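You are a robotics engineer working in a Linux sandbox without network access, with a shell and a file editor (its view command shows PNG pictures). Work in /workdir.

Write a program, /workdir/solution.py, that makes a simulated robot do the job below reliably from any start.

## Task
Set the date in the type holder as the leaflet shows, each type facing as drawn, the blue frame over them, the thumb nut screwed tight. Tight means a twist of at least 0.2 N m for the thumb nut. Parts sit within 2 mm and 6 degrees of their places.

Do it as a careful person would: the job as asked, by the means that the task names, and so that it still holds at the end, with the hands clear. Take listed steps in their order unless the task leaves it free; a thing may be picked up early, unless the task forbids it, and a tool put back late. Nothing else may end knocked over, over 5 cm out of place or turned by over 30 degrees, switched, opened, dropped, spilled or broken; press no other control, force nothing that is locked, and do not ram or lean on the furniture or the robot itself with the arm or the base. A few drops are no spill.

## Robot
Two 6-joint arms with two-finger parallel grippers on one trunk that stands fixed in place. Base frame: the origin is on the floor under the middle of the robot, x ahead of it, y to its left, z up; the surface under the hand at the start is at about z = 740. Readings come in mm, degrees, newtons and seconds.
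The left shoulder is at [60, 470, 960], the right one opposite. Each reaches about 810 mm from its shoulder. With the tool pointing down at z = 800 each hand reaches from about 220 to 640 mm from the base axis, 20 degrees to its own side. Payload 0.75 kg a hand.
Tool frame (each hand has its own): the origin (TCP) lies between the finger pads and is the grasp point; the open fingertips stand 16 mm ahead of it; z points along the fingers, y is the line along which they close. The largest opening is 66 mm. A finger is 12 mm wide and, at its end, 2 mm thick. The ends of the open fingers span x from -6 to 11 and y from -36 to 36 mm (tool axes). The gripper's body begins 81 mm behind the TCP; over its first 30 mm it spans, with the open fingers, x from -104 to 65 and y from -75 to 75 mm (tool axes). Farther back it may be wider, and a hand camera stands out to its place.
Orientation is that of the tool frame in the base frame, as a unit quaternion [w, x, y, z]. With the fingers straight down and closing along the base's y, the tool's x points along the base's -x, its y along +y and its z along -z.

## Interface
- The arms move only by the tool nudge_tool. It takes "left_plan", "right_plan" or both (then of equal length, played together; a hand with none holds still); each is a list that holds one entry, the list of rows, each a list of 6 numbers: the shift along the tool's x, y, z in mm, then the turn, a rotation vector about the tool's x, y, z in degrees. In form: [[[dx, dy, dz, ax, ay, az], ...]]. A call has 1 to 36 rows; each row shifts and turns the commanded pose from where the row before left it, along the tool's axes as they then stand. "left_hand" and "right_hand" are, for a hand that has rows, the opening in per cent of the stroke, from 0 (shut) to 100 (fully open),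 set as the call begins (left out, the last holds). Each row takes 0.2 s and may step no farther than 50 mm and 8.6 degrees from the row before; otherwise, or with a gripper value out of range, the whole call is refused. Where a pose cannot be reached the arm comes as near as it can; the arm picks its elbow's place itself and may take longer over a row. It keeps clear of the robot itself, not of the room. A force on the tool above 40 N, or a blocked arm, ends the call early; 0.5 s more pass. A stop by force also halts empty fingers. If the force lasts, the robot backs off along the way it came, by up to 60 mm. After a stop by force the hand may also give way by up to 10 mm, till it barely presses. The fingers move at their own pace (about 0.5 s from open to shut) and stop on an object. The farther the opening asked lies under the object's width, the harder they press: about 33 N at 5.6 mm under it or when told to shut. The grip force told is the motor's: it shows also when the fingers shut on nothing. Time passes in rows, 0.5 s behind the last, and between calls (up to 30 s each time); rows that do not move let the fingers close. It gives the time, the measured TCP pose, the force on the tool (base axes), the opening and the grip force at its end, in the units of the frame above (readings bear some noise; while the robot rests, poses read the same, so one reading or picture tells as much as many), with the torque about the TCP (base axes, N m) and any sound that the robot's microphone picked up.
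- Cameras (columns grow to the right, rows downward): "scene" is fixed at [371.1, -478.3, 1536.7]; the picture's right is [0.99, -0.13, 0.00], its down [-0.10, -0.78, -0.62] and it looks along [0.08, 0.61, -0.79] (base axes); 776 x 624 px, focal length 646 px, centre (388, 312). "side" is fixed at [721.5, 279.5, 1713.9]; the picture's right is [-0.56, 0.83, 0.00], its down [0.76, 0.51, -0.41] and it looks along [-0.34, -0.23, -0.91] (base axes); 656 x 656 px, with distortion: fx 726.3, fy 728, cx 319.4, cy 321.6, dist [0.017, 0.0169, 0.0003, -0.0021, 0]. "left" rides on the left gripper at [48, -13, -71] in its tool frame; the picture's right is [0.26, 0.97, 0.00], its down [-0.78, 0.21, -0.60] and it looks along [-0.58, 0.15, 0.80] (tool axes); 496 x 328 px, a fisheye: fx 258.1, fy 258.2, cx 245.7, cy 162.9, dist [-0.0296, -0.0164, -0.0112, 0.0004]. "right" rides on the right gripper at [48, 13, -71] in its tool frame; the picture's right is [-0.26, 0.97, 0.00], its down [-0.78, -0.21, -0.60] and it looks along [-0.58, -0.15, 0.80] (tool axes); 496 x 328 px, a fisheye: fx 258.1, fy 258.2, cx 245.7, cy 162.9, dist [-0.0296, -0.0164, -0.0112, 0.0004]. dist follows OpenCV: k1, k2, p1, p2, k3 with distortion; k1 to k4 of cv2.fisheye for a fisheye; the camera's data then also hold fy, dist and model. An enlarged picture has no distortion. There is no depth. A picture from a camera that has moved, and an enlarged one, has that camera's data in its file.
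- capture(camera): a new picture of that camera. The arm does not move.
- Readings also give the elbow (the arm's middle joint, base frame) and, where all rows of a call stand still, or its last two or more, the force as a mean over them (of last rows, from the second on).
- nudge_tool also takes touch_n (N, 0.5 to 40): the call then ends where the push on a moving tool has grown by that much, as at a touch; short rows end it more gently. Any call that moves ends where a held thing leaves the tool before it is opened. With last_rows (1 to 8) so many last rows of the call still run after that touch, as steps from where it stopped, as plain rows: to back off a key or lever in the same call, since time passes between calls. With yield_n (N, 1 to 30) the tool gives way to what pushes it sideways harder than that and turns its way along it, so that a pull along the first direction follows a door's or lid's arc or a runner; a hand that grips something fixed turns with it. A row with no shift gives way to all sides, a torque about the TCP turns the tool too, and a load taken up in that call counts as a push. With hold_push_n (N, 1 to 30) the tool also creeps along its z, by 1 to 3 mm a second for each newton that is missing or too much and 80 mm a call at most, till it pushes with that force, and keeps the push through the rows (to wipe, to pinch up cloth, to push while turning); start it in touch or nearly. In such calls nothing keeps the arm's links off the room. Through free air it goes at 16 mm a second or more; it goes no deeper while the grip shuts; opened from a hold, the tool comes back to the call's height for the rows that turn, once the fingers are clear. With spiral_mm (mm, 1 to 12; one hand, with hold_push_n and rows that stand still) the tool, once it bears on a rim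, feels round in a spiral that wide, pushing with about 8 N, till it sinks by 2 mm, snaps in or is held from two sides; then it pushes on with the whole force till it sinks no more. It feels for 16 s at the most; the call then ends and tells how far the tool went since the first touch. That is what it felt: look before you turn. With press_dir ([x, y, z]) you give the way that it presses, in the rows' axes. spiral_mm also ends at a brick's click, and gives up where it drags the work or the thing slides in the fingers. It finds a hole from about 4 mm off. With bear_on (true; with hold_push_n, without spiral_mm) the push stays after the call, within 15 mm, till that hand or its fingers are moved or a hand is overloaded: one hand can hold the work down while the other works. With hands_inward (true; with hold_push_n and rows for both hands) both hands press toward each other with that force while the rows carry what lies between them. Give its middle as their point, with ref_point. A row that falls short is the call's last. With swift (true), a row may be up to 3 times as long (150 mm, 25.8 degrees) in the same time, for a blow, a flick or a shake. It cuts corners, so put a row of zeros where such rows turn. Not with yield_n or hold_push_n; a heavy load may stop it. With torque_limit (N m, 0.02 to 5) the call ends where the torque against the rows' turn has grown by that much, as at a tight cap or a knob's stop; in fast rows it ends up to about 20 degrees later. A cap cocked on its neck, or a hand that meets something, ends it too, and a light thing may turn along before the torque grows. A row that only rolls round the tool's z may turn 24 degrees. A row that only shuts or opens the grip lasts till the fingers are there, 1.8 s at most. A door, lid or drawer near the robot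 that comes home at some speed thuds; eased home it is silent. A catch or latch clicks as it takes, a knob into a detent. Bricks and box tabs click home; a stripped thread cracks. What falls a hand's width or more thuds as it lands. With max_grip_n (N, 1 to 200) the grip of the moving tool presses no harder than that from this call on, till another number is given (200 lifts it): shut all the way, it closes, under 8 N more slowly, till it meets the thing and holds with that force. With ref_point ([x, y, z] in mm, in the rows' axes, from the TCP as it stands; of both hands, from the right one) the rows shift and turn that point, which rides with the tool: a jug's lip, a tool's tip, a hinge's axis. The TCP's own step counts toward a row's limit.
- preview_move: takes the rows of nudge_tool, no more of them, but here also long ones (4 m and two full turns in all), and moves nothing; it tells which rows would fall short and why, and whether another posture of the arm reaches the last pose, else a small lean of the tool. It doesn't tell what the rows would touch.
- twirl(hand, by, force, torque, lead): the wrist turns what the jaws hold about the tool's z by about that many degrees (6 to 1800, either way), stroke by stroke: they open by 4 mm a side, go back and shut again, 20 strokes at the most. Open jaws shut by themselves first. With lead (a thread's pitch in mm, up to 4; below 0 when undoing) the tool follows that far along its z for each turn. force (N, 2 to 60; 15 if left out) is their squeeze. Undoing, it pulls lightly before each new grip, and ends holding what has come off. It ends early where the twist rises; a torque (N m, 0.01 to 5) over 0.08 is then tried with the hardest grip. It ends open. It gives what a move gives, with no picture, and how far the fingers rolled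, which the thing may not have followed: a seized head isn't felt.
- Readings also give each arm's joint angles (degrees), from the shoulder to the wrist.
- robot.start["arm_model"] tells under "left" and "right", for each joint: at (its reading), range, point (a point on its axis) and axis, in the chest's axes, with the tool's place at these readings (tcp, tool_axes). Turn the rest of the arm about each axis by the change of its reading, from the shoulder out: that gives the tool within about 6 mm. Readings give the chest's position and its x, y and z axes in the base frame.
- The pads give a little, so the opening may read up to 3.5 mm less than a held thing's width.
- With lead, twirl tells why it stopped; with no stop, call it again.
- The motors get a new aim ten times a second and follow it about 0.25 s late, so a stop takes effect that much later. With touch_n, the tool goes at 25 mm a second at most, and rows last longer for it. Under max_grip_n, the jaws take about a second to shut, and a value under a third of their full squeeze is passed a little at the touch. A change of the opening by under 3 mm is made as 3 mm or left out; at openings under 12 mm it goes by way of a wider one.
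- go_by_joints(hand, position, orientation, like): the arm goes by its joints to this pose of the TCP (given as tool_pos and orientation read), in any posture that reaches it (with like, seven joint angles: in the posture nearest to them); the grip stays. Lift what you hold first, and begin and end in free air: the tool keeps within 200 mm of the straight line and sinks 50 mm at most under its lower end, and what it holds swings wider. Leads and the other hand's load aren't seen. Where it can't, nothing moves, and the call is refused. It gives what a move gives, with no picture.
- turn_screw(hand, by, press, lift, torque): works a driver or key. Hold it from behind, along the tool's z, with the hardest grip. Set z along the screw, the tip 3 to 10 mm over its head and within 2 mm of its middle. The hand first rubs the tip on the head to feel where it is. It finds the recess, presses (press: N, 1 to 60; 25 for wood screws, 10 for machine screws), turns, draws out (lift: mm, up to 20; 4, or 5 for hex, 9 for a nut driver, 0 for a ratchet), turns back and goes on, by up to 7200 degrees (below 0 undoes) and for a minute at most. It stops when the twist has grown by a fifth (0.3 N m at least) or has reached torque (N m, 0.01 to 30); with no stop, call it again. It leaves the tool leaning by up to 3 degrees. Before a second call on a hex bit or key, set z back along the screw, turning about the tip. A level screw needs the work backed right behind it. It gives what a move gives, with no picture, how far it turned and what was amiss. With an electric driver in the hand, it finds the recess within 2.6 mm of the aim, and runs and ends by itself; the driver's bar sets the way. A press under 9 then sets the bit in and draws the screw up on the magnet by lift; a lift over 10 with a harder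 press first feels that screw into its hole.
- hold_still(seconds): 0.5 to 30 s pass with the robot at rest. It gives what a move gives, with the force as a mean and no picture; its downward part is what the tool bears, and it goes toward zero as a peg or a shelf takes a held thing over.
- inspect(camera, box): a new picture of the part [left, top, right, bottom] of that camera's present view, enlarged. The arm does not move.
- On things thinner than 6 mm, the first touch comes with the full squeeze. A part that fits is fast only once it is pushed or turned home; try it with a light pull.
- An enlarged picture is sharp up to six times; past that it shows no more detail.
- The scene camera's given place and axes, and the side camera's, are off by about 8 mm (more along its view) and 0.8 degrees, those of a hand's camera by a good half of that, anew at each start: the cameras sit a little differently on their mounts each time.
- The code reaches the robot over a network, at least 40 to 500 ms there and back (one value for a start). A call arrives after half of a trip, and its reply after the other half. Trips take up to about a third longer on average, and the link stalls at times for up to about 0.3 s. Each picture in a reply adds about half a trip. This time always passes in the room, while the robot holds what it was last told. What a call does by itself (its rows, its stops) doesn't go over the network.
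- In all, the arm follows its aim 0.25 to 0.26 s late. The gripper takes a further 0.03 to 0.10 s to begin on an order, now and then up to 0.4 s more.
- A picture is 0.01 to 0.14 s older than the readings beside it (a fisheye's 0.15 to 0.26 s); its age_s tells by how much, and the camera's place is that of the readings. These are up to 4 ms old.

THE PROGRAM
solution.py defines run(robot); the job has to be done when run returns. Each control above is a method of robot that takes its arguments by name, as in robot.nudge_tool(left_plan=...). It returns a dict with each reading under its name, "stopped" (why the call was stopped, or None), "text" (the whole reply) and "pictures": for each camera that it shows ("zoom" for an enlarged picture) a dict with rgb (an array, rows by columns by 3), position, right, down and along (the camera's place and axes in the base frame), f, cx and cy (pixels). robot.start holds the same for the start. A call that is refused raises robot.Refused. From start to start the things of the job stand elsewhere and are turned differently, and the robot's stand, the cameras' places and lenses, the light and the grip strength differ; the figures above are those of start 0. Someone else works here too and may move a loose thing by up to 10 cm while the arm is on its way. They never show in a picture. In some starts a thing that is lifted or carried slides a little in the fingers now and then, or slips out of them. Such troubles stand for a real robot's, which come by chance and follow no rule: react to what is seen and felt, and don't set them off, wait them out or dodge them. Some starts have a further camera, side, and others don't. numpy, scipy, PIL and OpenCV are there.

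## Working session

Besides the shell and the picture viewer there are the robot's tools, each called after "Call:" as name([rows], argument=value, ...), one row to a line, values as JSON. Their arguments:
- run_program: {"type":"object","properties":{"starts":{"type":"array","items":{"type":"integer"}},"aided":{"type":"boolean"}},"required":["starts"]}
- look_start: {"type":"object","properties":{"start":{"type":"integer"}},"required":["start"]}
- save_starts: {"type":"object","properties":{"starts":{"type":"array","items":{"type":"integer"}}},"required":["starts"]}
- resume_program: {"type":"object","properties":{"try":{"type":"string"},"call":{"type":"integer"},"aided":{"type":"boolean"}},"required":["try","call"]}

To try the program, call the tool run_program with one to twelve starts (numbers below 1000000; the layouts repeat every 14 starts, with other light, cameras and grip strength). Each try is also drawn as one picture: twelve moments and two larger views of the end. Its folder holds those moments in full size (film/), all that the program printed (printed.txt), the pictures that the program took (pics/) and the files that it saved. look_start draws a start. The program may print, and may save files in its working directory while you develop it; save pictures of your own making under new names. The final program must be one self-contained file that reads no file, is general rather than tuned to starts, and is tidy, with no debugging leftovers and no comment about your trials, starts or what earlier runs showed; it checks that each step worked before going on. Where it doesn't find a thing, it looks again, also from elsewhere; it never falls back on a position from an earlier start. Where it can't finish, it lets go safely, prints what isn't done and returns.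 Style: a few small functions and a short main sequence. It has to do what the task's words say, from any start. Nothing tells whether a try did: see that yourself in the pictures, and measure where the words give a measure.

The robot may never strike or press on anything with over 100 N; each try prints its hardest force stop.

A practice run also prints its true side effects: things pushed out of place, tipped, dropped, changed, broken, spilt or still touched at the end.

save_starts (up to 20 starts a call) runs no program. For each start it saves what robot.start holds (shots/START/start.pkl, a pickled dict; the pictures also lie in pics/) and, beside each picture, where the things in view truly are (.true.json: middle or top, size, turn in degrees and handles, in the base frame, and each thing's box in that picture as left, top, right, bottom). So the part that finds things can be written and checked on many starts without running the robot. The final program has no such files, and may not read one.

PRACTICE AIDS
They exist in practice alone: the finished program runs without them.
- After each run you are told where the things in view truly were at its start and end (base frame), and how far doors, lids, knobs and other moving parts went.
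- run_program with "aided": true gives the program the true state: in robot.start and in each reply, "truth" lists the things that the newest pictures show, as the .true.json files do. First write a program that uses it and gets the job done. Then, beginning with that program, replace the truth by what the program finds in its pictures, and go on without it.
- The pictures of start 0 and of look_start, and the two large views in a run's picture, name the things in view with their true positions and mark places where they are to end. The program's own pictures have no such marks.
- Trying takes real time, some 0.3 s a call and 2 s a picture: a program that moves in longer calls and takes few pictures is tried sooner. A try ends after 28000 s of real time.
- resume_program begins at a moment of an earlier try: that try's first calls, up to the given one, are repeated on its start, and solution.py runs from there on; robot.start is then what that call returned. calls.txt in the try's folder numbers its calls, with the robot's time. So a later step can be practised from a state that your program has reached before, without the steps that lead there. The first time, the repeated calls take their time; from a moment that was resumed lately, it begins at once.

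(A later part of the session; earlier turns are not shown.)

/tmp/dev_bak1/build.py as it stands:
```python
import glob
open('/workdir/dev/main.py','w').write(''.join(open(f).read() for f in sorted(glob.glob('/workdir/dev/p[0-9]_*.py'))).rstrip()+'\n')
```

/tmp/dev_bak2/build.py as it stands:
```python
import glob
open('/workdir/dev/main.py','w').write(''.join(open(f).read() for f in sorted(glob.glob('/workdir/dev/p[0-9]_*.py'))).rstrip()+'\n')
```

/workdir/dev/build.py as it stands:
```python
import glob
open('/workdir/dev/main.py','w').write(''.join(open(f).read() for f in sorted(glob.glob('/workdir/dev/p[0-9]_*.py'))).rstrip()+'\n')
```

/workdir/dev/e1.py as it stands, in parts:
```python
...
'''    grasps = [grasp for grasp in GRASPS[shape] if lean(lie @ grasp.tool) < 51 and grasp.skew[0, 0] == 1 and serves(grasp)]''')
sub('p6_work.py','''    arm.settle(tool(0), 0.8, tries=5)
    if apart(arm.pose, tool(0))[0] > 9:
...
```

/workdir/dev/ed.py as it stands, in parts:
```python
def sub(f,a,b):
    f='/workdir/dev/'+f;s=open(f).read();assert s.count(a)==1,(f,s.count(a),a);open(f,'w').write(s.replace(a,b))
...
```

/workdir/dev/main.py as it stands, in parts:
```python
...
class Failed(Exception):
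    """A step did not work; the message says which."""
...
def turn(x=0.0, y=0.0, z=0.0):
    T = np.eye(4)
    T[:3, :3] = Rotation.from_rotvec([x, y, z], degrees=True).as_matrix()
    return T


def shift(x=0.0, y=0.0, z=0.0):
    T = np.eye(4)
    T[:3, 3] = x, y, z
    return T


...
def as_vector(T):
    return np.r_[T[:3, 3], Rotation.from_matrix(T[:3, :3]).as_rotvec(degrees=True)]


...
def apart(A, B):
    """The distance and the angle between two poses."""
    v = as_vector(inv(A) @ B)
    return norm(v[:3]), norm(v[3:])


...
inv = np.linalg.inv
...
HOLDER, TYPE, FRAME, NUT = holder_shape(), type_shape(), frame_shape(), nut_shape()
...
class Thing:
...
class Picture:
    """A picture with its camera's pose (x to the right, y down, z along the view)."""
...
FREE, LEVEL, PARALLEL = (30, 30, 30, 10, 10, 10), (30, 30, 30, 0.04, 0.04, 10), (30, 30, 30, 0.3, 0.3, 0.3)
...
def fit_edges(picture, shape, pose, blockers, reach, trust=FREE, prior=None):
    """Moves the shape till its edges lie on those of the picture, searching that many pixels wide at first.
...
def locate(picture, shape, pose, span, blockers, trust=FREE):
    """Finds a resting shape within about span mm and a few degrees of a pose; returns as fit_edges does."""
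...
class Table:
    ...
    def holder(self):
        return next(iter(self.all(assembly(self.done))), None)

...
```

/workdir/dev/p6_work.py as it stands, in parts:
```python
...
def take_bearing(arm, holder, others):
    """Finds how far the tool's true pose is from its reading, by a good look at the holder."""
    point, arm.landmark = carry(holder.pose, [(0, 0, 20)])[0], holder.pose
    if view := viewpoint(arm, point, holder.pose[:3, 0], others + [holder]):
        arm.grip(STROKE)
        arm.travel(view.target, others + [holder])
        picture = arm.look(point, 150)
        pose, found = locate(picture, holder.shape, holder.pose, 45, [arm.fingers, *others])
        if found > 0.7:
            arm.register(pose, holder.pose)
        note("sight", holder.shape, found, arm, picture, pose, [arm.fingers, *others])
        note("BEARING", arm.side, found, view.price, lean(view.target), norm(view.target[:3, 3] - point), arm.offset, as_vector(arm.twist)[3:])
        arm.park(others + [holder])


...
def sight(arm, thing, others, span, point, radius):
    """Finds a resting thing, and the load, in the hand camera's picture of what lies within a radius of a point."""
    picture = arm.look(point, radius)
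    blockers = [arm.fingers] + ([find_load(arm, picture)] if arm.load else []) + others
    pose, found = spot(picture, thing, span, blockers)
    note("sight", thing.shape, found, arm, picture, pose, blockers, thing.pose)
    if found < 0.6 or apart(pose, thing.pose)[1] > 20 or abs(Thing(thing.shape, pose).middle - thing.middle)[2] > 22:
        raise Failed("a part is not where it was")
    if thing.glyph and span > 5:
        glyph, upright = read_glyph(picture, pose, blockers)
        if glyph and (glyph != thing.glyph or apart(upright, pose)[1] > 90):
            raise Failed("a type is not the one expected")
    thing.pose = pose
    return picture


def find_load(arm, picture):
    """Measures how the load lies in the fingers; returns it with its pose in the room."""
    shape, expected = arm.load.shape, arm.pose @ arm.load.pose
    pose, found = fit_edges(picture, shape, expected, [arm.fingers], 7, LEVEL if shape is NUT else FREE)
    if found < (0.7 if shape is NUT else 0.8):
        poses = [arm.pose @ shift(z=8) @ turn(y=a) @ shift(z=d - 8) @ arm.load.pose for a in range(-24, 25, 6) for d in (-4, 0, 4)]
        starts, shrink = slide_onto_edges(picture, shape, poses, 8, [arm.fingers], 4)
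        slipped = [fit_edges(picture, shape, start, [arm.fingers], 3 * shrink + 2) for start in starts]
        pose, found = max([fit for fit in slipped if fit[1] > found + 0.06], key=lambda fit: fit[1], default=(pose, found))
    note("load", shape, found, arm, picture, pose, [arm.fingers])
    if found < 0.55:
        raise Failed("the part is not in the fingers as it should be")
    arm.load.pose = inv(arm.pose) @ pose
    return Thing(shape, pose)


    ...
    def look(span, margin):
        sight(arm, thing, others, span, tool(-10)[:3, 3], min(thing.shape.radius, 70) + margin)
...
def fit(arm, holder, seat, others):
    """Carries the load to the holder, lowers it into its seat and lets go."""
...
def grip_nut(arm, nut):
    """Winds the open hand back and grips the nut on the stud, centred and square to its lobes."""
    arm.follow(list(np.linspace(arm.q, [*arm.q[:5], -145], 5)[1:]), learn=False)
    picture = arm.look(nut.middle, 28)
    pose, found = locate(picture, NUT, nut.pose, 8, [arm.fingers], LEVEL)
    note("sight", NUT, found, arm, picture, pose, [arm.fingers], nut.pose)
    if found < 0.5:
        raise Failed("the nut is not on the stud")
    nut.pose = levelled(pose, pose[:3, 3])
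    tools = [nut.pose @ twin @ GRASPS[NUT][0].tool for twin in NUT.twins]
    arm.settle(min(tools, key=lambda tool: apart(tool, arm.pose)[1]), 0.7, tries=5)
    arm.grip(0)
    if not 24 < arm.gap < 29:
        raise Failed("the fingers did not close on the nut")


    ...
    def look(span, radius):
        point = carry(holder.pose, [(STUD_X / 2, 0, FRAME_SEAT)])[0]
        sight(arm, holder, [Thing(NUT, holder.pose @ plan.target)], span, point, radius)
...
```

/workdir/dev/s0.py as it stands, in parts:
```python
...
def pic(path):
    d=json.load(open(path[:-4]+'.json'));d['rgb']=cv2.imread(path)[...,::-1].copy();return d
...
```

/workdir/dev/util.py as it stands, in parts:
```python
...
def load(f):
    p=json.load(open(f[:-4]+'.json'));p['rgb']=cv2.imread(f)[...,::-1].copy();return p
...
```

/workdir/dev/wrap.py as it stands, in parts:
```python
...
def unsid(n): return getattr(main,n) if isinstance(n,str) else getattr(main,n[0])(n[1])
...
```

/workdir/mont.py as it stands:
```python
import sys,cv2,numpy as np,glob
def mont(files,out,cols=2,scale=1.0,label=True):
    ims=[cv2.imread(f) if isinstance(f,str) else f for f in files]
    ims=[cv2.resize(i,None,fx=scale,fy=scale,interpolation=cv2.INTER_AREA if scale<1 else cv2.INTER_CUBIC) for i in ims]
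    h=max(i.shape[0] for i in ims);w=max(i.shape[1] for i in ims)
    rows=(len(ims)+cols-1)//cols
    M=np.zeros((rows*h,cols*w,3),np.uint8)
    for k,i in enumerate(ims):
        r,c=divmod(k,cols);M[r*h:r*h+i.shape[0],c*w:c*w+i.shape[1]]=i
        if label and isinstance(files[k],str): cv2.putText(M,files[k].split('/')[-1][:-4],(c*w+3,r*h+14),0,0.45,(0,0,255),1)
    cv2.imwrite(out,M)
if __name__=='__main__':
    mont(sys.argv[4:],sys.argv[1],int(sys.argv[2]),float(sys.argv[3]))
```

View /workdir/v/a.png

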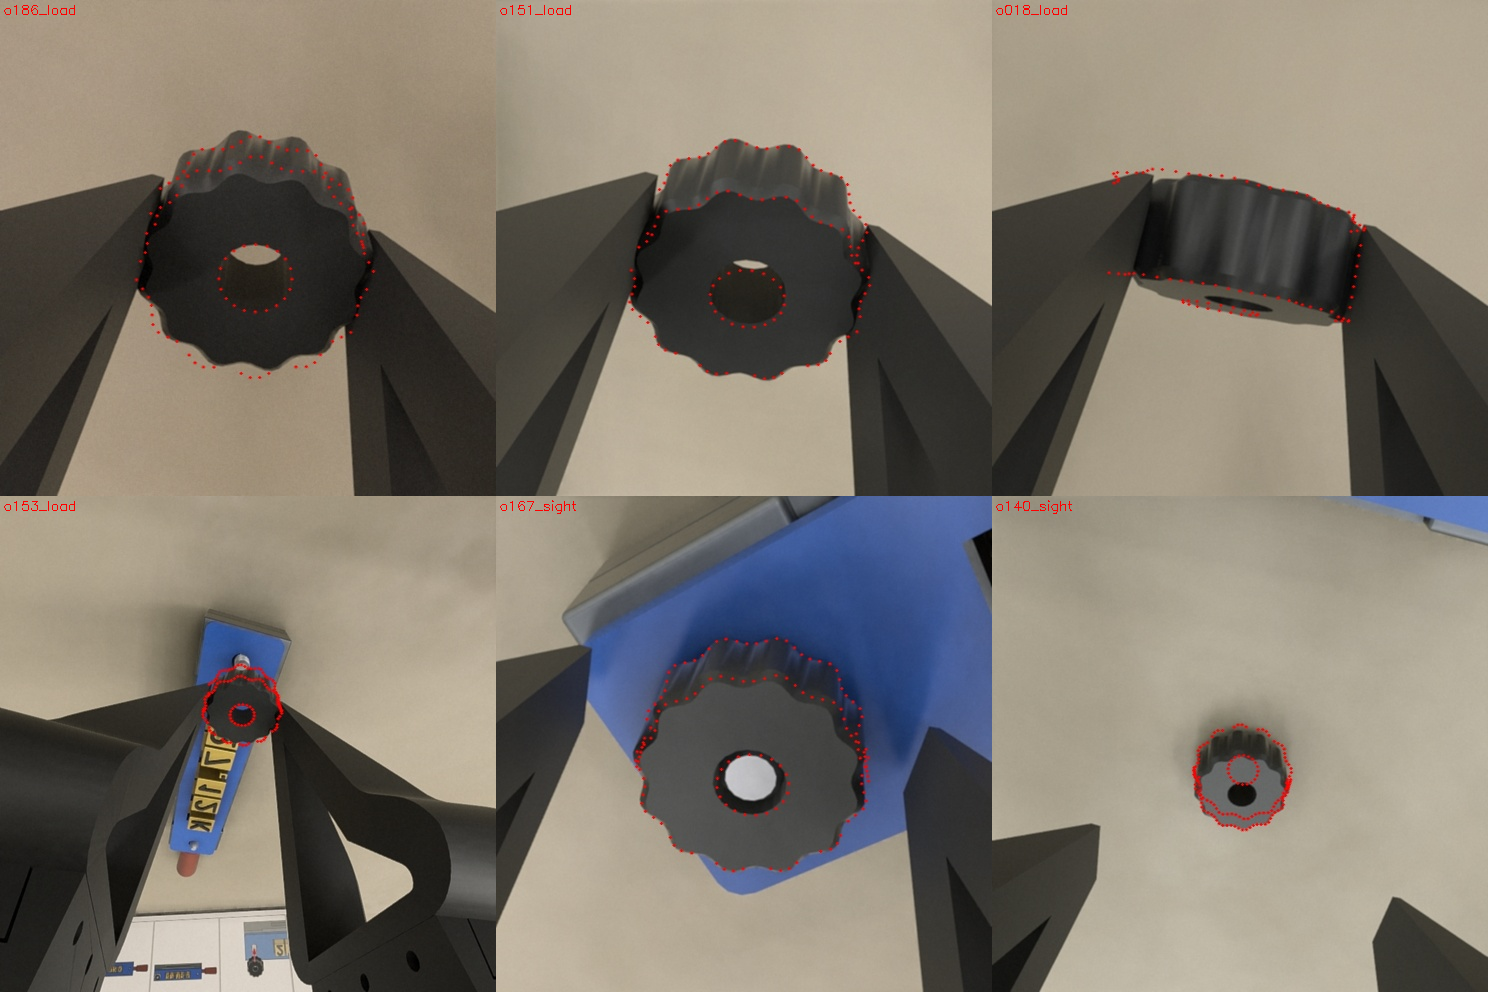

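```bash
cd /workdir; awk '$1>=112 && $1<=130' runs/057_start154/follow.txt | awk '{printf "%s side%s n=%s\n q0 ",$1,$2,$4; for(i=5;i<=10;i++)printf "%.1f ",$i; printf "\n goal "; for(i=11;i<=16;i++)printf "%.1f ",$i; printf "\n got "; for(i=23;i<=28;i++)printf "%.1f ",$i; print ""}'; sed -n 114,124p runs/057_start154/calls.txt | cut -c1-250; grep BEARING runs/057_start154/log.txt; echo; awk '$1>=100 && $1<=112' runs/057_start158/follow.txt | awk '{printf "%s side%s n=%s\n goal ",$1,$2,$4; for(i=11;i<=16;i++)printf "%.1f ",$i; printf "\n got "; for(i=23;i<=28;i++)printf "%.1f ",$i; print ""}'
```

```text
113 side0 n=8
 q0 44.0 65.3 41.3 -31.0 58.4 -116.4 
 goal 44.0 60.2 40.3 -29.2 63.7 -119.9 
 got 44.0 60.4 40.6 -29.3 63.5 -119.9 
115 side0 n=42
 q0 44.0 60.4 40.6 -29.3 63.5 -119.9 
 goal 48.5 52.8 54.3 31.0 76.0 80.0 
 got 48.6 52.5 54.1 30.2 75.8 80.6 
117 side0 n=6
 q0 48.6 52.5 54.1 30.2 75.8 80.6 
 goal 48.6 54.7 58.5 32.0 68.8 75.7 
 got 48.5 54.4 57.7 31.4 69.2 76.2 
118 side0 n=1
 q0 48.5 54.4 57.7 31.4 69.2 76.2 
 goal 48.6 54.7 58.5 32.0 68.8 75.7 
 got 48.4 54.3 58.1 31.8 68.8 76.0 
119 side0 n=1
 q0 48.4 54.3 58.1 31.8 68.8 76.0 
 goal 48.6 54.7 58.5 32.0 68.8 75.7 
 got 48.4 54.3 58.0 31.9 69.0 76.0 
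120 side0 n=13
 q0 48.4 54.3 58.0 31.9 69.0 76.0 
 goal 48.6 57.3 58.3 32.6 66.7 74.3 
 got 48.2 54.7 57.9 33.6 68.0 74.8 
123 side0 n=5
 q0 48.2 54.7 57.9 33.7 68.1 74.9 
 goal 48.2 51.6 57.2 32.9 71.3 77.2 
 got 48.2 52.3 57.4 32.8 71.2 77.1 
125 side0 n=9
 q0 48.2 52.3 57.4 32.8 71.2 77.1 
 goal 50.3 35.4 88.1 33.6 39.9 106.9 
 got 50.3 35.6 87.9 33.3 40.3 107.5 
127 side0 n=5
 q0 50.3 35.6 87.9 33.3 40.3 107.5 
 goal 50.2 39.9 88.4 37.0 36.5 103.1 
 got 50.2 39.5 88.5 36.6 36.6 103.0 
128 side0 n=11
 q0 50.2 39.5 88.5 36.6 36.6 103.0 
 goal 50.2 42.9 88.3 39.5 34.2 99.9 
 got 50.1 42.7 88.3 39.0 34.4 100.3 
129 side0 n=4
 q0 50.1 42.7 88.3 39.0 34.4 100.3 
 goal 50.2 43.8 88.2 40.3 33.5 99.0 
 got 50.2 43.0 88.2 40.3 33.7 98.9 
114 213.4 s nudge_tool
115 216.6 s nudge_tool
116 216.7 s inspect
117 218.6 s nudge_tool
118 219.4 s nudge_tool
119 220.3 s nudge_tool
120 223.5 s nudge_tool
121 224.4 s go_by_joints
122 225.2 s nudge_tool
123 226.8 s nudge_tool
124 226.9 s capture
[23] BEARING left 0.97 26.43 0.00 112.18 [11.6 61.3 -1.2] [ 2.6 -0.5 -0.9]
[28] BEARING right 0.36 51.80 20.00 112.18 [0. 0. 0.] [0. 0. 0.]
[51] BEARING right 0.35 51.78 20.00 112.18 [0. 0. 0.] [0. 0. 0.]
[148] BEARING right 0.36 51.87 20.00 112.18 [0. 0. 0.] [0. 0. 0.]
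[336] BEARING right 0.29 51.95 20.00 112.18 [0. 0. 0.] [0. 0. 0.]
[381] BEARING right 0.34 51.96 20.00 112.18 [0. 0. 0.] [0. 0. 0.]

100 side0 n=4
 goal 53.8 67.2 48.1 -61.5 49.4 88.4 
 got 53.8 67.0 48.7 -61.6 49.6 88.9 
102 side0 n=1
 goal 53.8 70.0 39.9 -56.9 54.7 84.0 
 got 53.8 69.9 40.7 -57.4 54.1 84.6 
103 side0 n=2
 goal 53.8 70.0 39.9 -56.9 54.7 84.0 
 got 53.8 69.8 40.1 -57.0 54.3 83.8 
104 side0 n=2
 goal 53.8 70.0 39.9 -56.9 54.7 84.0 
 got 53.8 69.9 39.7 -56.7 54.4 84.3 
105 side0 n=2
 goal 53.8 70.0 39.9 -56.9 54.7 84.0 
 got 53.8 69.8 39.8 -56.5 54.5 83.4 
106 side0 n=2
 goal 53.8 70.0 39.9 -56.9 54.7 84.0 
 got 53.8 69.9 39.8 -57.0 54.5 84.3 
107 side0 n=2
 goal 53.8 70.0 39.9 -56.9 54.7 84.0 
 got 53.8 69.9 39.8 -56.7 54.7 83.8 
108 side0 n=2
 goal 53.8 70.0 39.9 -56.9 54.7 84.0 
 got 53.8 69.9 39.8 -56.8 54.6 84.0 
109 side0 n=2
 goal 53.8 70.0 39.9 -56.9 54.7 84.0 
 got 53.8 70.4 39.2 -56.3 55.3 83.1 
110 side0 n=2
 goal 53.8 70.0 39.9 -56.9 54.7 84.0 
 got 53.8 70.2 39.5 -56.4 54.9 83.8 
111 side0 n=2
 goal 53.8 70.0 39.9 -56.9 54.7 84.0 
 got 53.8 70.3 39.6 -56.5 55.0 83.9 
```

```bash
cd /workdir; grep -B1 BEARING runs/057_start154/log.txt | cut -c1-150; grep -h BEARING runs/0[45]*_start*/log.txt | awk '{print $4}' | sort -n | head -30 | tr '\n' ' '; echo; grep BEARING runs/0[45]*_start*/log.txt | tr -d '[]' | awk '{d=sqrt($8*$8+$9*$9); if (d>38) print $1,$3,$4,$8,$9,$10}' | sort -u -k1,1 | awk -F: '!s[$1]++' | head -30; python3 mont.py v/a.png 3 1.0 $(ls runs/057_start154/o0{1,2}*_sight.jpg | head -3) runs/057_start154/o058_sight.jpg
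```

```text
[23] sight 13 left shape 0.97 gap 66.00 in tool [-43.2 135.7 113.2]
[23] BEARING left 0.97 26.43 0.00 112.18 [11.6 61.3 -1.2] [ 2.6 -0.5 -0.9]
[28] sight 14 right shape 0.36 gap 66.00 in tool [  4.4   1.4 115.9]
[28] BEARING right 0.36 51.80 20.00 112.18 [0. 0. 0.] [0. 0. 0.]
--
[51] sight 28 right shape 0.35 gap 66.00 in tool [  3.8  -0.2 117.3]
[51] BEARING right 0.35 51.78 20.00 112.18 [0. 0. 0.] [0. 0. 0.]
--
[148] sight 58 right shape 0.36 gap 66.00 in tool [ 10.4   3.8 116.4]
[148] BEARING right 0.36 51.87 20.00 112.18 [0. 0. 0.] [0. 0. 0.]
--
[336] sight 125 right shape 0.29 gap 66.00 in tool [ -6.9 -23.9 122.3]
[336] BEARING right 0.29 51.95 20.00 112.18 [0. 0. 0.] [0. 0. 0.]
--
[381] sight 143 right shape 0.34 gap 65.60 in tool [ -2.8  -6.6 126.2]
[381] BEARING right 0.34 51.96 20.00 112.18 [0. 0. 0.] [0. 0. 0.]
0.29 0.31 0.34 0.35 0.36 0.36 0.65 0.77 0.78 0.80 0.81 0.83 0.85 0.85 0.86 0.86 0.87 0.87 0.88 0.88 0.88 0.88 0.88 0.88 0.89 0.90 0.90 0.91 0.91 0.91 
runs/057_start154/log.txt:23 left 0.97 11.6 61.3 -1.2
runs/057_start156/log.txt:120 right 0.98 19.6 -35.9 -0.4
runs/057_start159/log.txt:186 right 0.80 13. -37.8 5.6
```

View /workdir/v/a.png

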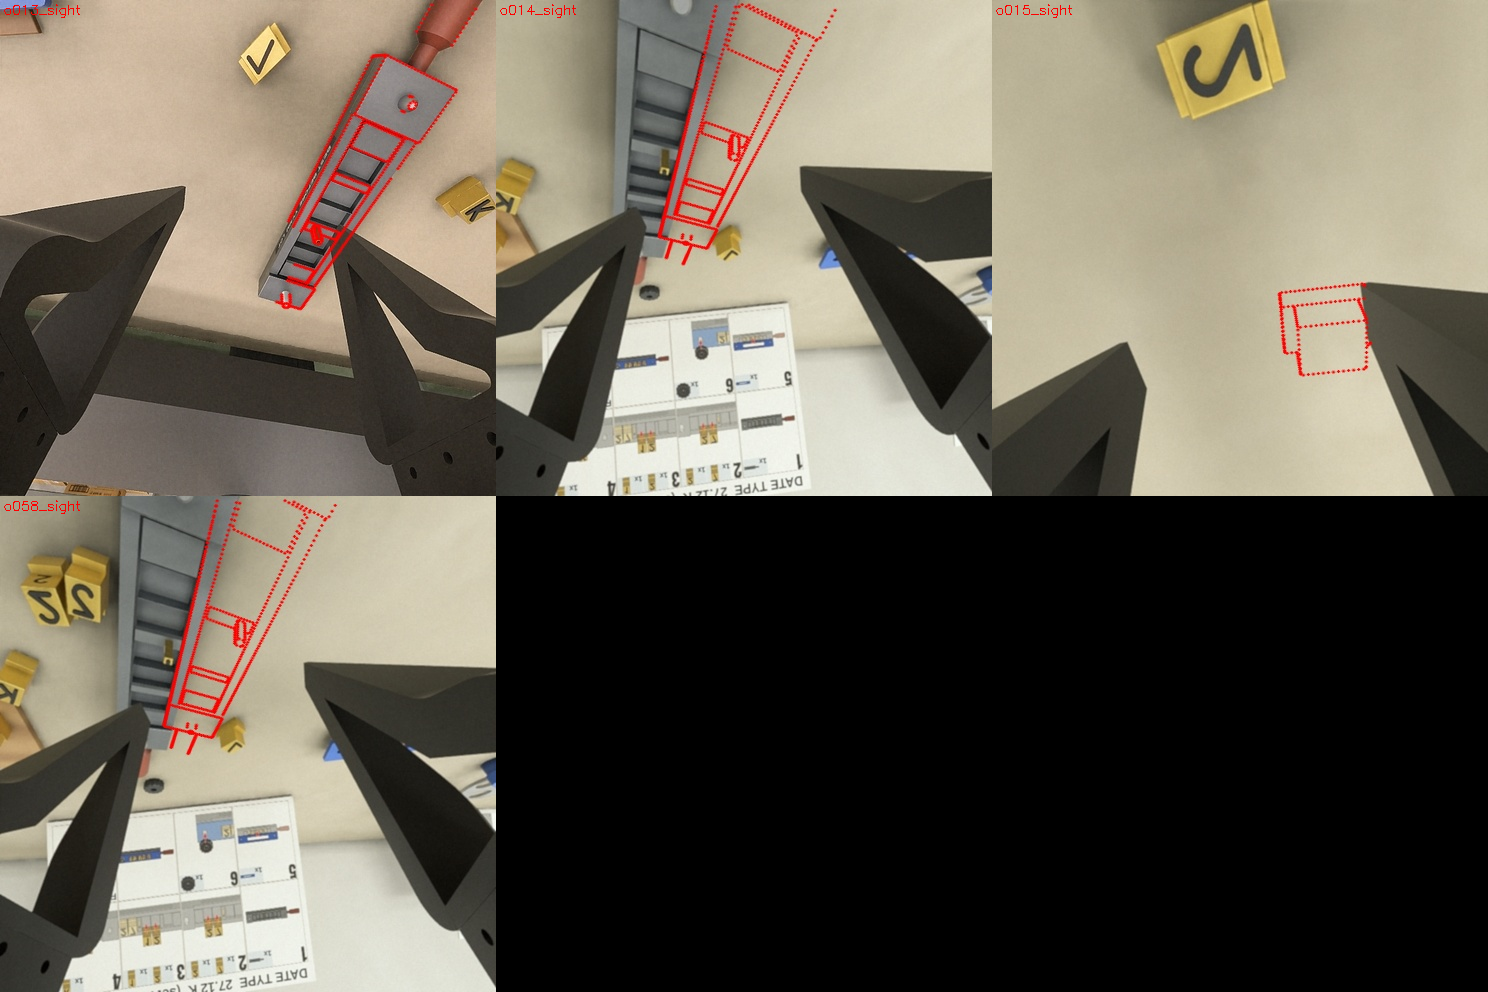

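```bash
cd /workdir; for d in runs/05[0-9]_start* runs/04[6-8]_start*; do [ -f $d/log.txt ] && grep BEARING $d/log.txt | head -2 | tr -d '[]' | awk '{printf "%s %s (%s %s %s)  ",$3,$4,$8,$9,$10} END{print ""}' | sed "s|^|$(basename $d) |"; done | head -50; cat dev/ed.py; cat dev/final.py; cat dev/wrapper_solution.py; ls runs/057_start154 | head -20
```

```text
050_start148 left 0.99 (-0.3 -2.9 -1.1)  right 0.97 (-1.1 -6.4 -3.2)  
050_start152 left 0.97 (18.3 -20.5 1.1)  right 0.98 (18.6 -21.9 -1.4)  
051_start152 
053_start148 
054_start146 left 0.98 (-2.4 10.2 2.4)  right 0.93 (13.6 17.9 9.1)  
055_start146 left 0.98 (-2.8 10. 2.3)  right 0.92 (12.4 18. 8.4)  
056_start146 left 0.98 (-2.3 10.1 2.6)  right 0.92 (13.4 18.1 9.)  
057_start154 left 0.97 (11.6 61.3 -1.2)  right 0.36 (0. 0. 0.)  
057_start155 left 1.00 (4.3 27.1 -0.1)  right 0.86 (2.1 17.4 0.6)  
057_start156 left 0.91 (15.5 -37.6 -1.3)  right 0.95 (21.6 -35.3 -0.2)  
057_start157 left 0.99 (-6.6 -16.7 2.8)  right 0.89 (-15.2 -17.2 -7.2)  
057_start158 left 0.99 (0.6 5.2 1.1)  right 0.98 (-1.5 4.4 4.2)  
057_start159 left 0.97 (5.6 -34.7 1.6)  right 0.65 (0. 0. 0.)  
057_start160 left 0.98 (-1.1 -0.5 2.7)  right 0.98 (11.6 -7.1 3.5)  
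057_start161 left 0.98 (-0.1 0.3 0.8)  right 0.98 (0. 3.5 3.3)  
046_start129 left 0.98 (-2.4 -5.9 2.8)  right 0.92 (-10.3 -5.7 -7.7)  
047_start94 left 0.97 (-1.6 6.1 1.3)  right 0.98 (13. 0.1 -2.3)  
047_start95 left 0.92 (9.4 -6. -3.7)  right 0.94 (-0.3 -20.8 -2.3)  
047_start97 left 0.95 (-23. -9.7 -2.9)  right 1.00 (-15. -12.6 3.1)  
047_start99 left 0.99 (-4.5 1. -0.4)  right 0.99 (-6.5 -5. 2.4)  
048_start130 left 0.97 (-9.3 -8.3 1.9)  right 0.92 (-5.4 -5.6 7.6)  
048_start131 left 0.99 (12.6 20.7 0.8)  right 0.97 (18.2 13.8 4.7)  
048_start132 left 0.99 (-20.2 12. 2.5)  right 0.95 (-5.8 17.3 8.2)  
048_start133 left 0.98 (0.5 -34.2 -0.4)  right 0.96 (0.2 -24. 6.9)  
048_start134 left 0.97 (7. 0.2 -0.5)  right 0.99 (8.6 2.6 0.2)  
048_start135 left 0.95 (-21.9 -20.8 0.3)  right 0.99 (-20.1 -13.1 -0.5)  
048_start136 left 0.99 (13.4 15.6 0.6)  right 0.95 (25.4 12.8 -4.4)  
048_start137 left 0.99 (0.7 24.3 -2.6)  right 0.94 (-1.8 12.9 -2.2)  
048_start138 left 0.99 (-14.9 7.3 0.6)  right 0.99 (-15. 11. 1.8)  
048_start139 left 0.93 (-15.2 -8.2 -3.)  right 0.99 (-8.3 -7.2 9.3)  
048_start140 left 0.96 (1. 11.4 -1.2)  right 0.96 (-4.7 8.9 -0.4)  
048_start141 left 0.96 (-11.5 28.5 2.1)  right 0.95 (-13.9 19.7 0.3)  
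def sub(f,a,b):
    f='/workdir/dev/'+f;s=open(f).read();assert s.count(a)==1,(f,s.count(a),a);open(f,'w').write(s.replace(a,b))
def span(f,a,b,new):
    """replace from a up to (not including) b; b=None: to the end"""
    f='/workdir/dev/'+f;s=open(f).read();assert s.count(a)==1,(f,s.count(a),a);i=s.index(a);j=len(s) if b is None else s.index(b,i)
    open(f,'w').write(s[:i]+new+s[j:])
"""writes the self-contained solution: main.py without the notes"""
import re,subprocess
subprocess.run(['python3','/workdir/dev/build.py'])
s=''.join(l for l in open('/workdir/dev/main.py') if not re.match(r'\s*note\(',l))
assert 'note(' not in s
compile(s,'s','exec');open('/workdir/solution.py','w').write(s)
import sys;sys.path.insert(0,'/workdir/dev')
from wrap import *
def run(robot):
    main.run(Spy(robot))
calls.txt
film
film.png
follow.txt
log.txt
o001_examine.jpg
o002_examine.jpg
o003_examine.jpg
o004_examine.jpg
o005_examine.jpg
o006_examine.jpg
o007_examine.jpg
o008_examine.jpg
o009_examine.jpg
o010_examine.jpg
o011_examine.jpg
o012_examine.jpg
o013_sight.jpg
o014_sight.jpg
o015_sight.jpg
```

```bash
cd /workdir/dev; cat d152.py | head -40; ls ../runs/057_start154 | grep -v "^o[0-9]"; ls ../runs/057_start154/pics | head -30
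```

```text
from s0 import *
import pickle
st=pickle.load(open('/workdir/shots/152/start.pkl','rb'))
class R: start=st
a=Arm(R,'left');D='/workdir/runs/049_start152/pics/'
def cam(p): return Picture(pic(D+p)).pose
def at(p):
    read=cam(p)@inv(a.given_mount);x,y,z,w=Rotation.from_matrix(read[:3,:3]).as_quat()
    a.reply=dict(a.reply);a.reply['left_tool_pos']=read[:3,3].tolist();a.reply['left_orientation']=[w,x,y,z]
    a.look=lambda *k:Picture(pic(D+p),a.pose@a.mount)
at('002_zoom.png');a.calibrate();print('mount',as_vector(inv(a.given_mount)@a.mount),a.calibrated)
F=shift(611,197,756)@turn(z=-81)
for p in ('310','312','323'):
    at(p+'_zoom.png');a.reply['left_finger_gap']=56.1 if p=='323' else 64
    P=a.look();T,f=locate(P,FRAME,F,25,[a.fingers]);print(p,f,'read',a.reading[:3,3],a.q,'frame',as_vector(T))
    tips=carry(inv(T)@a.pose,[(x,y,16) for y in (-20.7,20.7,-28,28) for x in (-3,7)]);print(tips[:,2], tips[:,1], tips[:2,0])
    cv2.imwrite(f'/workdir/v/{p}.png',draw(P,FRAME,T,[a.fingers]))
a.reply['left_tool_pos']=[614.1, 201.0, 775.7];a.reply['left_orientation']=[0.053, 0.764, -0.638, 0.077]
tips=carry(inv(T)@a.pose,[(x,y,16) for y in (-20.7,20.7,-28,28) for x in (-3,7)]);print(tips[:,2], tips[:,1]);print(a.q,leeway('left',a.reading))
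calls.txt
film
film.png
follow.txt
log.txt
pics
printed.txt
rec.pkl
solution.py
000_left.json
000_left.png
000_right.json
000_right.png
000_scene.json
000_scene.png
000_side.json
000_side.png
002_zoom.json
002_zoom.png
007_zoom.json
007_zoom.png
011_scene.json
011_scene.png
012_zoom.json
012_zoom.png
013_zoom.json
013_zoom.png
014_zoom.json
014_zoom.png
015_zoom.json
015_zoom.png
016_zoom.json
016_zoom.png
017_zoom.json
017_zoom.png
019_zoom.json
019_zoom.png
020_zoom.json
020_zoom.png
```

```bash
cd /workdir/dev; cat s0.py; cat > d154.py <<'E'
from s0 import *
import pickle,glob,hashlib,time
from wrap import unsid
for run in ('057_start154','057_start159'):
    D=f'/workdir/runs/{run}/';f=open(D+'rec.pkl','rb');R=[]
    while True:
        try: R.append(pickle.load(f))
        except EOFError: break
    H={}
    for p in sorted(glob.glob(D+'pics/*_zoom.png')):
        d=pic(p);H[hashlib.md5(np.ascontiguousarray(d['rgb']).tobytes()).hexdigest()]=d
    for r in R:
        if r['span']==45 and r['res'][1]<0.75:
            P=Picture(H[r['h']],r['cam']);bl=[Thing(unsid(s),T) for s,T in r['bl'] if s]
            for span in (45,70,100):
                t=time.time();T,fd=locate(P,unsid(r['shape']),r['pose'],span,bl);print(run,r['n'],span,round(fd,2),as_vector(inv(r['pose'])@T),round(time.time()-t,1))
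E
./py d154.py
```

```text
from t5 import *
import cv2
def pic(path):
    d=json.load(open(path[:-4]+'.json'));d['rgb']=cv2.imread(path)[...,::-1].copy();return d
WIDE=[(int(p.split('start')[1].split('/')[0]),p) for p in sorted(glob.glob('/workdir/runs/022_start*/pics/*.png')) if ('scene' in p or 'side' in p) and '000_' not in p]
SHOTS=[(s,p) for s in range(20) for p in sorted(glob.glob(f'/workdir/shots/{s}/pics/000_s*.png'))]
def known(s):
    T=things_of(truth(s%14))
    return [t for k,t in enumerate(T) if not any(o.shape is t.shape and norm(o.middle-t.middle)<5 for o in T[:k])]
def tiles(ims,cols,path,size=None):
    h,w=size or (max(i.shape[0] for i in ims),max(i.shape[1] for i in ims))
    out=np.zeros((h*((len(ims)-1)//cols+1),w*cols,3),np.uint8)
    for k,i in enumerate(ims):
        f=min(h/i.shape[0],w/i.shape[1]);i=cv2.resize(i,None,fx=f,fy=f,interpolation=cv2.INTER_AREA)[:h,:w]
        out[k//cols*h:k//cols*h+i.shape[0],k%cols*w:k%cols*w+i.shape[1]]=i
    cv2.imwrite('/workdir/v/'+path,out)
def source(overlay):
    """the saved picture that an overlay was drawn on"""
    o=cv2.imread(overlay);best=(1e9,None)
    for f in glob.glob(os.path.dirname(overlay)+'/pics/*.png'):
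        i=cv2.imread(f)
        if i.shape==o.shape: best=min(best,(np.abs(i[::4,::4].astype(int)-o[::4,::4]).mean(),f))
    return best[1]
057_start154 28 45 0.36 [21.6 15.1  1.4 -7.  -0.9  2.7] 2.9
057_start154 28 70 0.32 [ 1.4 14.4  3.9 -7.1 -2.4  2.8] 3.2
057_start154 28 100 0.24 [-73.8  26.5  10.6   1.3   6.9  -0.9] 2.9
057_start154 51 45 0.35 [18.8 15.   1.4 -6.8 -2.   2.7] 2.9
057_start154 51 70 0.34 [18.9 15.   1.4 -6.8 -2.   2.7] 3.0
057_start154 51 100 0.3 [-11.6  13.8   2.7  -6.9  -3.5   2.8] 3.2
057_start154 148 45 0.36 [25.1 15.7  2.1 -6.7 -1.9  2.8] 2.9
057_start154 148 70 0.36 [27.1 15.8  1.8 -6.7 -0.8  2.7] 2.9
057_start154 148 100 0.35 [25.6 15.8  2.3 -6.8 -1.8  2.8] 3.0
057_start154 336 45 0.29 [-5.1 28.3 -0.9  2.7  3.8  0.3] 3.8
057_start154 336 70 0.29 [ 2.8 29.   5.1  2.2  3.3  0.4] 4.0
057_start154 336 100 0.25 [-18.5  31.8  21.6   3.8   5.4  -0.6] 3.8
057_start154 381 45 0.34 [ 7.1 15.2 -4.5 -2.5 -4.7  3.4] 4.0
057_start154 381 70 0.31 [ 3.3 28.5  4.8  1.6  4.4  1.3] 4.0
057_start154 381 100 0.29 [-27.6  27.6  10.    1.2  11.1   0.3] 3.8
057_start159 28 45 0.65 [ 8.  -8.5 -4.6 -2.7 -2.2  3.6] 2.1
057_start159 28 70 0.65 [ 8.  -8.5 -4.6 -2.7 -2.2  3.6] 2.8
057_start159 28 100 0.63 [-0.4 -9.1 -4.7 -2.9 -2.   3.6] 2.9
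```

```bash
cd /workdir/dev; python3 - <<'E'
s=open('d154.py').read()
i=s.index('            for span in')
s=s[:i]+'''            for x,y in ((0,40),(0,-40),(40,0),(-40,0),(0,80),(0,-80)):
                t=time.time();T,fd=locate(P,unsid(r['shape']),shift(x,y)@r['pose'],45,bl);print(run,r['n'],x,y,round(fd,2),(T-r['pose'])[:3,3],round(time.time()-t,1))
'''
open('d154.py','w').write(s.replace("r['res'][1]<0.75","r['res'][1]<0.75 and r['n'] in (28,336)"))
E
./py d154.py
```

```text
057_start154 28 0 40 0.31 [-19.8 -16.6   2.5] 2.4
057_start154 28 0 -40 0.98 [ -2.  -57.4   2.6] 2.3
057_start154 28 40 0 0.31 [ 10.4 -14.9   3.9] 2.5
057_start154 28 -40 0 0.3 [-35.6 -15.5   2.3] 2.3
057_start154 28 0 80 0.07 [-21.3 122.8   0.6] 1.9
057_start154 28 0 -80 0.98 [ -2.  -57.4   2.6] 2.1
057_start154 336 0 40 0.11 [  7.2 102.7  10.6] 2.7
057_start154 336 0 -40 0.95 [ -1.6 -58.3   2.7] 3.0
057_start154 336 40 0 0.3 [ 57.5 -34.3   5.1] 3.3
057_start154 336 -40 0 0.3 [-22.2 -14.3  -4.3] 3.2
057_start154 336 0 80 0.21 [ 24.4 140.8   5.6] 2.6
057_start154 336 0 -80 0.95 [ -1.6 -58.3   2.8] 3.2
057_start159 28 0 40 0.93 [-8.7 39.7 -8.6] 2.5
057_start159 28 0 -40 0.57 [ -7.  -26.7  -4. ] 2.4
057_start159 28 40 0 0.65 [-8.4 -8.2 -4.6] 1.9
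057_start159 28 -40 0 0.38 [-55.6 -19.3   4. ] 2.4
057_start159 28 0 80 0.93 [-8.7 39.7 -8.6] 2.5
057_start159 28 0 -80 0.5 [ -4.5 -59.6  -3.2] 2.3
```

```bash
cd /workdir/dev; cat > e4.py <<'E'
from ed import *
sub('p6_work.py','''        picture = arm.look(point, 150)
        pose, found = locate(picture, holder.shape, holder.pose, 45, [arm.fingers, *others])
        if found > 0.7:
''','''        picture, pose, found = arm.look(point, 150), holder.pose, 0.0
        for x, y in ((0, 0), (0, 45), (0, -45), (45, 0), (-45, 0)):
            if found < 0.85:
                match = locate(picture, holder.shape, shift(x, y) @ holder.pose, 45, [arm.fingers, *others])
                pose, found = match if match[1] > found else (pose, found)
        if found > 0.7:
''')
sub('p6_work.py','''    if found < 0.6 or apart(pose, thing.pose)[1] > 20 or abs(Thing(thing.shape, pose).middle - thing.middle)[2] > 22:
''','''    risen = abs(Thing(thing.shape, pose).middle - thing.middle)[2]
    if found < (0.6 if span > 10 else 0.5) or apart(pose, thing.pose)[1] > 20 or risen > 22:
''')
sub('p6_work.py','''    pose, found = fit_edges(picture, shape, expected, [arm.fingers], 7, LEVEL if shape is NUT else FREE)
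''','''    yaws, trust = ((0, 10, -10), LEVEL) if shape is NUT else ((0,), FREE)
    pose, found = max((fit_edges(picture, shape, expected @ turn(z=a), [arm.fingers], 7, trust) for a in yaws),
                      key=lambda fit: fit[1])
''')
sub('p6_work.py','''    if found < 0.5:
        raise Failed("the nut is not on the stud")''','''    if found < 0.45:
        raise Failed("the nut is not on the stud")''')
E
./py e4.py; python3 build.py; cat > d155.py <<'E'
from s0 import *
import pickle,glob,hashlib,time
from wrap import unsid
import sys
for run in sorted(glob.glob('/workdir/runs/057_start*')+glob.glob('/workdir/runs/048_start14*')):
    D=run+'/';f=open(D+'rec.pkl','rb');R=[]
    while True:
        try: R.append(pickle.load(f))
        except EOFError: break
    R=[r for r in R if r['kind']=='load' and r['shape']=='NUT']
    H={}
    for p in sorted(glob.glob(D+'pics/*_zoom.png'))[-90:]:
        d=pic(p);H[hashlib.md5(np.ascontiguousarray(d['rgb']).tobytes()).hexdigest()]=d
    for r in R:
        if r['h'] not in H: continue
        P=Picture(H[r['h']],r['cam']);bl=[Thing(unsid(s),T) for s,T in r['bl'] if s]
        print(run[-12:],r['o'],[(round(f,2),as_vector(inv(r['pose'])@T)[[0,1,2,5]]) for T,f in (fit_edges(P,NUT,r['pose']@turn(z=a),bl,7,LEVEL) for a in (0,10,-10))])
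E
./py d155.py
```

```text
048_start140 148 [(np.float64(0.75), array([-0.1, -0.1,  0.8,  0.4])), (np.float64(0.61), array([-0.1, -0. ,  0.8,  3.2])), (np.float64(0.44), array([ -1.2,   1.4,   1.5, -12.5]))]
048_start140 153 [(np.float64(0.65), array([1.1, 0.5, 3.5, 3.4])), (np.float64(0.9), array([-1.5, -0.1, -0.7, 15.3])), (np.float64(0.9), array([ -1.5,  -0.1,  -0.8, -14.7]))]
048_start140 155 [(np.float64(0.6), array([0.2, 0.1, 0.6, 2.3])), (np.float64(0.82), array([-2.1, -0.3, -3.3, 12.5])), (np.float64(0.6), array([ -0.7,  -0.1,  -0.8, -12.2]))]
048_start140 157 [(np.float64(0.67), array([-0.4, -0.2, -0.9,  0.1])), (np.float64(0.69), array([-0.3, -0.1, -0.7,  0.9])), (np.float64(0.71), array([-0.3, -0.1, -0.7,  0.3]))]
048_start140 159 [(np.float64(0.85), array([ 0. ,  0. , -0. ,  0.2])), (np.float64(0.85), array([0. , 0. , 0. , 0.2])), (np.float64(0.86), array([ 0. ,  0. , -0. ,  0.2]))]
048_start140 161 [(np.float64(0.88), array([ 0.2,  0. ,  0.5, -0.2])), (np.float64(0.87), array([ 0.2,  0. ,  0.4, -0.2])), (np.float64(0.86), array([ 0.2,  0. ,  0.5, -0.4]))]
048_start141 114 [(np.float64(0.55), array([-0.5,  0.4, -2.9,  0.8])), (np.float64(0.38), array([ 0.1, -0.4,  0.1, 10.5])), (np.float64(0.34), array([  0.3,  -0. ,   0.6, -12.4]))]
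048_start141 120 [(np.float64(0.81), array([ 0.7, -0.6, -0.9,  0.2])), (np.float64(0.81), array([ 0.7, -0.6, -0.8,  0.4])), (np.float64(0.81), array([ 0.7, -0.6, -0.7, -0. ]))]
048_start141 122 [(np.float64(0.85), array([-0.2,  0.2,  0.4, -0.3])), (np.float64(0.84), array([-0.2,  0.2,  0.4, -0.3])), (np.float64(0.85), array([-0.2,  0.2,  0.4, -0.4]))]
048_start141 124 [(np.float64(0.86), array([-0. ,  0.1,  0.1,  0.8])), (np.float64(0.84), array([-0. ,  0.1,  0.1,  0.9])), (np.float64(0.84), array([-0. ,  0.1,  0.1,  0.7]))]
057_start154 183 [(np.float64(0.79), array([-0.2,  0.7, -0.2,  1.1])), (np.float64(0.57), array([-0.5,  0.2, -2.3,  7. ])), (np.float64(0.38), array([ 0.1,  0.2, -0. , -8.6]))]
057_start154 188 [(np.float64(0.9), array([ 0.2,  0.2,  0.4, -1.6])), (np.float64(0.89), array([ 0.1,  0.1,  0.3, -1.4])), (np.float64(0.89), array([ 0.2,  0.2,  0.5, -1.6]))]
057_start154 190 [(np.float64(0.89), array([0.2, 0.1, 0.2, 0.4])), (np.float64(0.89), array([0.2, 0.1, 0.2, 0.4])), (np.float64(0.89), array([0.2, 0.1, 0.2, 0.3]))]
057_start154 192 [(np.float64(0.86), array([-0.1, -0.1, -0.2, -0.3])), (np.float64(0.85), array([-0. , -0. , -0.1, -0.2])), (np.float64(0.86), array([-0.1, -0.1, -0.2, -0.4]))]
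057_start155 186 [(np.float64(0.48), array([-0.3,  0.4, -2.2, -1.1])), (np.float64(0.5), array([-0.1,  0.2, -1.6, 10.6])), (np.float64(0.42), array([ -0.5,   0.5,  -2.6, -11. ]))]
057_start155 191 [(np.float64(0.84), array([ 1.8, -0.8, -2.8,  7.4])), (np.float64(0.86), array([ 1.8, -0.8, -2.9,  7.3])), (np.float64(0.62), array([ -0.8,   0.4,   1.5, -12.6]))]
057_start155 193 [(np.float64(0.83), array([-0.3,  0. ,  0.3, -0.5])), (np.float64(0.82), array([-0.4,  0.1,  0.5, -0.7])), (np.float64(0.83), array([-0.3,  0. ,  0.3, -0.7]))]
057_start155 195 [(np.float64(0.86), array([-0.1,  0.1,  0.2,  0.2])), (np.float64(0.86), array([-0. ,  0.1,  0.1,  0.3])), (np.float64(0.88), array([-0.1,  0.1,  0.1,  0.1]))]
057_start156 222 [(np.float64(0.8), array([ 0.2, -0.4, -0.8, -0.3])), (np.float64(0.8), array([ 0.1, -0.3, -0.8,  0.2])), (np.float64(0.79), array([ 0. , -0.2, -0.6, -0.1]))]
057_start156 224 [(np.float64(0.73), array([-0.2,  0.4,  0.9,  0.8])), (np.float64(0.75), array([-0.3,  0.5,  1. ,  0.8])), (np.float64(0.74), array([-0.2,  0.4,  0.9,  0.7]))]
057_start156 226 [(np.float64(0.9), array([ 0. ,  0.1, -0.2, -5.5])), (np.float64(0.56), array([-0.7,  2. ,  3.8, 10. ])), (np.float64(0.89), array([ 0. ,  0.1, -0.2, -5.6]))]
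057_start156 228 [(np.float64(0.86), array([ 0. , -0.1, -0.1, -0. ])), (np.float64(0.86), array([ 0. , -0. , -0.1,  0.1])), (np.float64(0.86), array([ 0. , -0.1, -0.1, -0.1]))]
057_start157 180 [(np.float64(0.75), array([0.3, 0.5, 0.5, 0.9])), (np.float64(0.5), array([-0.5, -0. , -1.8,  7.8])), (np.float64(0.36), array([  0.2,   0.2,   0.2, -11.2]))]
057_start157 186 [(np.float64(0.87), array([-0.1,  0.2,  0.2, -0.6])), (np.float64(0.85), array([-0.1,  0.2,  0.2, -0.4])), (np.float64(0.84), array([-0.1,  0.2,  0.2, -0.7]))]
057_start157 188 [(np.float64(0.86), array([-0.1,  0. ,  0.1,  0.5])), (np.float64(0.86), array([-0.1,  0. ,  0.2,  0.5])), (np.float64(0.85), array([-0.1,  0. ,  0.1,  0.4]))]
057_start157 190 [(np.float64(0.86), array([-0.1,  0.1,  0.2, -0.4])), (np.float64(0.87), array([-0.1,  0.1,  0.2, -0.4])), (np.float64(0.86), array([-0.1,  0.2,  0.3, -0.5]))]
057_start158 154 [(np.float64(0.71), array([-0. , -0.1,  0.3,  1.4])), (np.float64(0.66), array([-0.6,  0. ,  0.7,  2.3])), (np.float64(0.47), array([-1.8,  0.6,  1.5, -8.9]))]
057_start158 171 [(np.float64(0.87), array([ 0.4, -0.1, -0.7,  2.2])), (np.float64(0.86), array([ 0.4, -0.1, -0.7,  2.3])), (np.float64(0.87), array([ 0.4, -0.1, -0.7,  2.1]))]
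057_start158 173 [(np.float64(0.89), array([-0.1,  0.1,  0.4,  0.1])), (np.float64(0.87), array([-0.2,  0.1,  0.4,  0.2])), (np.float64(0.9), array([-0.1,  0.1,  0.4,  0. ]))]
057_start158 175 [(np.float64(0.87), array([-0. ,  0. ,  0. ,  0.3])), (np.float64(0.86), array([-0. ,  0. ,  0. ,  0.4])), (np.float64(0.87), array([-0. ,  0. ,  0. ,  0.3]))]
057_start159 275 [(np.float64(0.79), array([ 0.1, -0.9, -1.2,  0. ])), (np.float64(0.83), array([ 0.2, -0.9, -1.1,  0.7])), (np.float64(0.8), array([ 0.1, -1. , -1.2,  0. ]))]
057_start159 277 [(np.float64(0.84), array([-0.1,  0.4,  0.7,  0.5])), (np.float64(0.83), array([-0.1,  0.4,  0.7,  0.5])), (np.float64(0.84), array([-0.1,  0.4,  0.7,  0.4]))]
057_start159 279 [(np.float64(0.81), array([-0.1,  0.3,  0.4,  0.3])), (np.float64(0.82), array([-0.1,  0.2,  0.3,  0.5])), (np.float64(0.79), array([-0.1,  0.3,  0.4,  0.2]))]
057_start161 106 [(np.float64(0.84), array([ 0.2, -0.2, -0.4,  0.2])), (np.float64(0.85), array([ 0.2, -0.2, -0.4,  0.3])), (np.float64(0.87), array([ 0.2, -0.1, -0.3,  0. ]))]
057_start161 108 [(np.float64(0.88), array([-0.2,  0. ,  0.3, -0.1])), (np.float64(0.88), array([-0.2,  0. ,  0.3, -0. ])), (np.float64(0.88), array([-0.2,  0. ,  0.3, -0.1]))]
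057_start161 110 [(np.float64(0.92), array([ 0.1, -0. , -0.2, -0.3])), (np.float64(0.87), array([ 0.1, -0. , -0.2, -0.1])), (np.float64(0.92), array([ 0. , -0. , -0.1, -0.3]))]
```

```bash
cd /workdir; python3 dev/build.py; ls runs/057_start160/film; awk '/^\[221\]/,/^\[267\]/' runs/057_start160/log.txt | cut -c1-170 | grep -i "TYPE\|LOOK" | head -20; cat dev/t10.py
```

```text
00_0s.png
01_46s.png
02_78s.png
03_126s.png
04_164s.png
05_235s.png
06_307s.png
07_397s.png
08_447s.png
09_534s.png
10_599s.png
11_683s.png
[232] examine 88 TYPE 0.82 None [ 221.7 -165.5  751.8   49.5  111.9   86.8]
[233] examine 89 TYPE 1.28 3 [ 539.4 -193.5  746.7    0.1   -1.1  -89.6]
[234] examine 90 TYPE 1.23 5 [ 480.1 -124.8  746.2    0.3   -0.9  -89.6]
[235] examine 91 TYPE 1.27 K [ 298.1  -29.9  734.6    0.3   -0.8 -101.2]
[236] examine 92 TYPE 1.28 1 [440.7  36.1 735.7  -0.   -1.  -65.6]
[237] examine 93 TYPE 1.27 2 [557.7  23.1 737.2  -1.1  -0.2 106.4]
[246] LOOK right [ 290.8 -160.1  849.1 -177.3    0.    31.3]
[248] examine 97 TYPE 0.88 None [ 226.9 -149.5  762.6   51.8  110.3   85.3]
[249] examine 98 TYPE 1.25 K [ 308.2  -17.5  744.9   -0.     0.4 -103.8]
[255] examine 103 TYPE 0.83 None [ 221.8 -166.   752.3   49.5  112.    86.8]
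[256] examine 104 TYPE 1.27 3 [ 539.4 -193.5  746.7    0.1   -1.1  -89.5]
[257] examine 105 TYPE 1.24 5 [ 480.1 -124.7  746.1    0.2   -0.9  -89.5]
[258] examine 106 TYPE 1.27 K [ 298.1  -29.9  734.6    0.2   -0.8 -101.2]
[259] examine 107 TYPE 1.28 1 [440.7  36.3 735.6   0.   -1.  -65.6]
[260] examine 108 TYPE 1.28 2 [557.6  23.1 737.2  -1.1  -0.1 106.4]
[264] LOOK right [ 215.4 -202.8  904.5  -46.6  173.9    0. ]
[266] examine 111 TYPE 0.82 None [ 224.5 -154.5  759.9   50.7  110.1   86. ]
from t6 import *
T=world(6);h=T.holder;print(as_vector(h.pose))
part=[t for t in T.things if t.glyph=='2'][0];part.glyph=None;T.wary=True
for z in (769,767,765,763,761):
  part.pose=as_pose([354.4,152.3,z,-122.1,16.7,118.1]);part.pose=levelled(part.pose,part.middle);part.pose=placed(part.pose,part.pose[:3,3]+(h.pose[:3,3]-np.array([385.5,152,740])))
  print(part.middle,clearance(TYPE,part.pose[None],[h],0),len(candidates(T)))
  wi,wo=takes(T.arms,part,T.besides(part)),fittings(T.arms,T.step,h,T.besides(part))
  print(len(wi),len(wo),[(w.arm.side,round(w.price),w.grasp.width,round(lean(w.grasp.tool))) for w in wi[:6]])
  print([(p.arm.side,p.price) for p in stagings(T,part,wi,wo)])
```

```bash
cd /workdir; python3 mont.py v/a.png 3 0.8 runs/057_start160/film/11_683s.png runs/057_start160/o088_examine.jpg runs/057_start160/o097_examine.jpg runs/057_start160/o111_examine.jpg; tail -40 runs/057_start160/printed.txt | cut -c1-200 | head -5
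```

```text
Setback: dropped on purpose.
Setback: dropped on purpose.
Setback: there is no way to reach the part and its seat.
Setback: dropped on purpose.
Setback: there is no way to reach the part and its seat.
```

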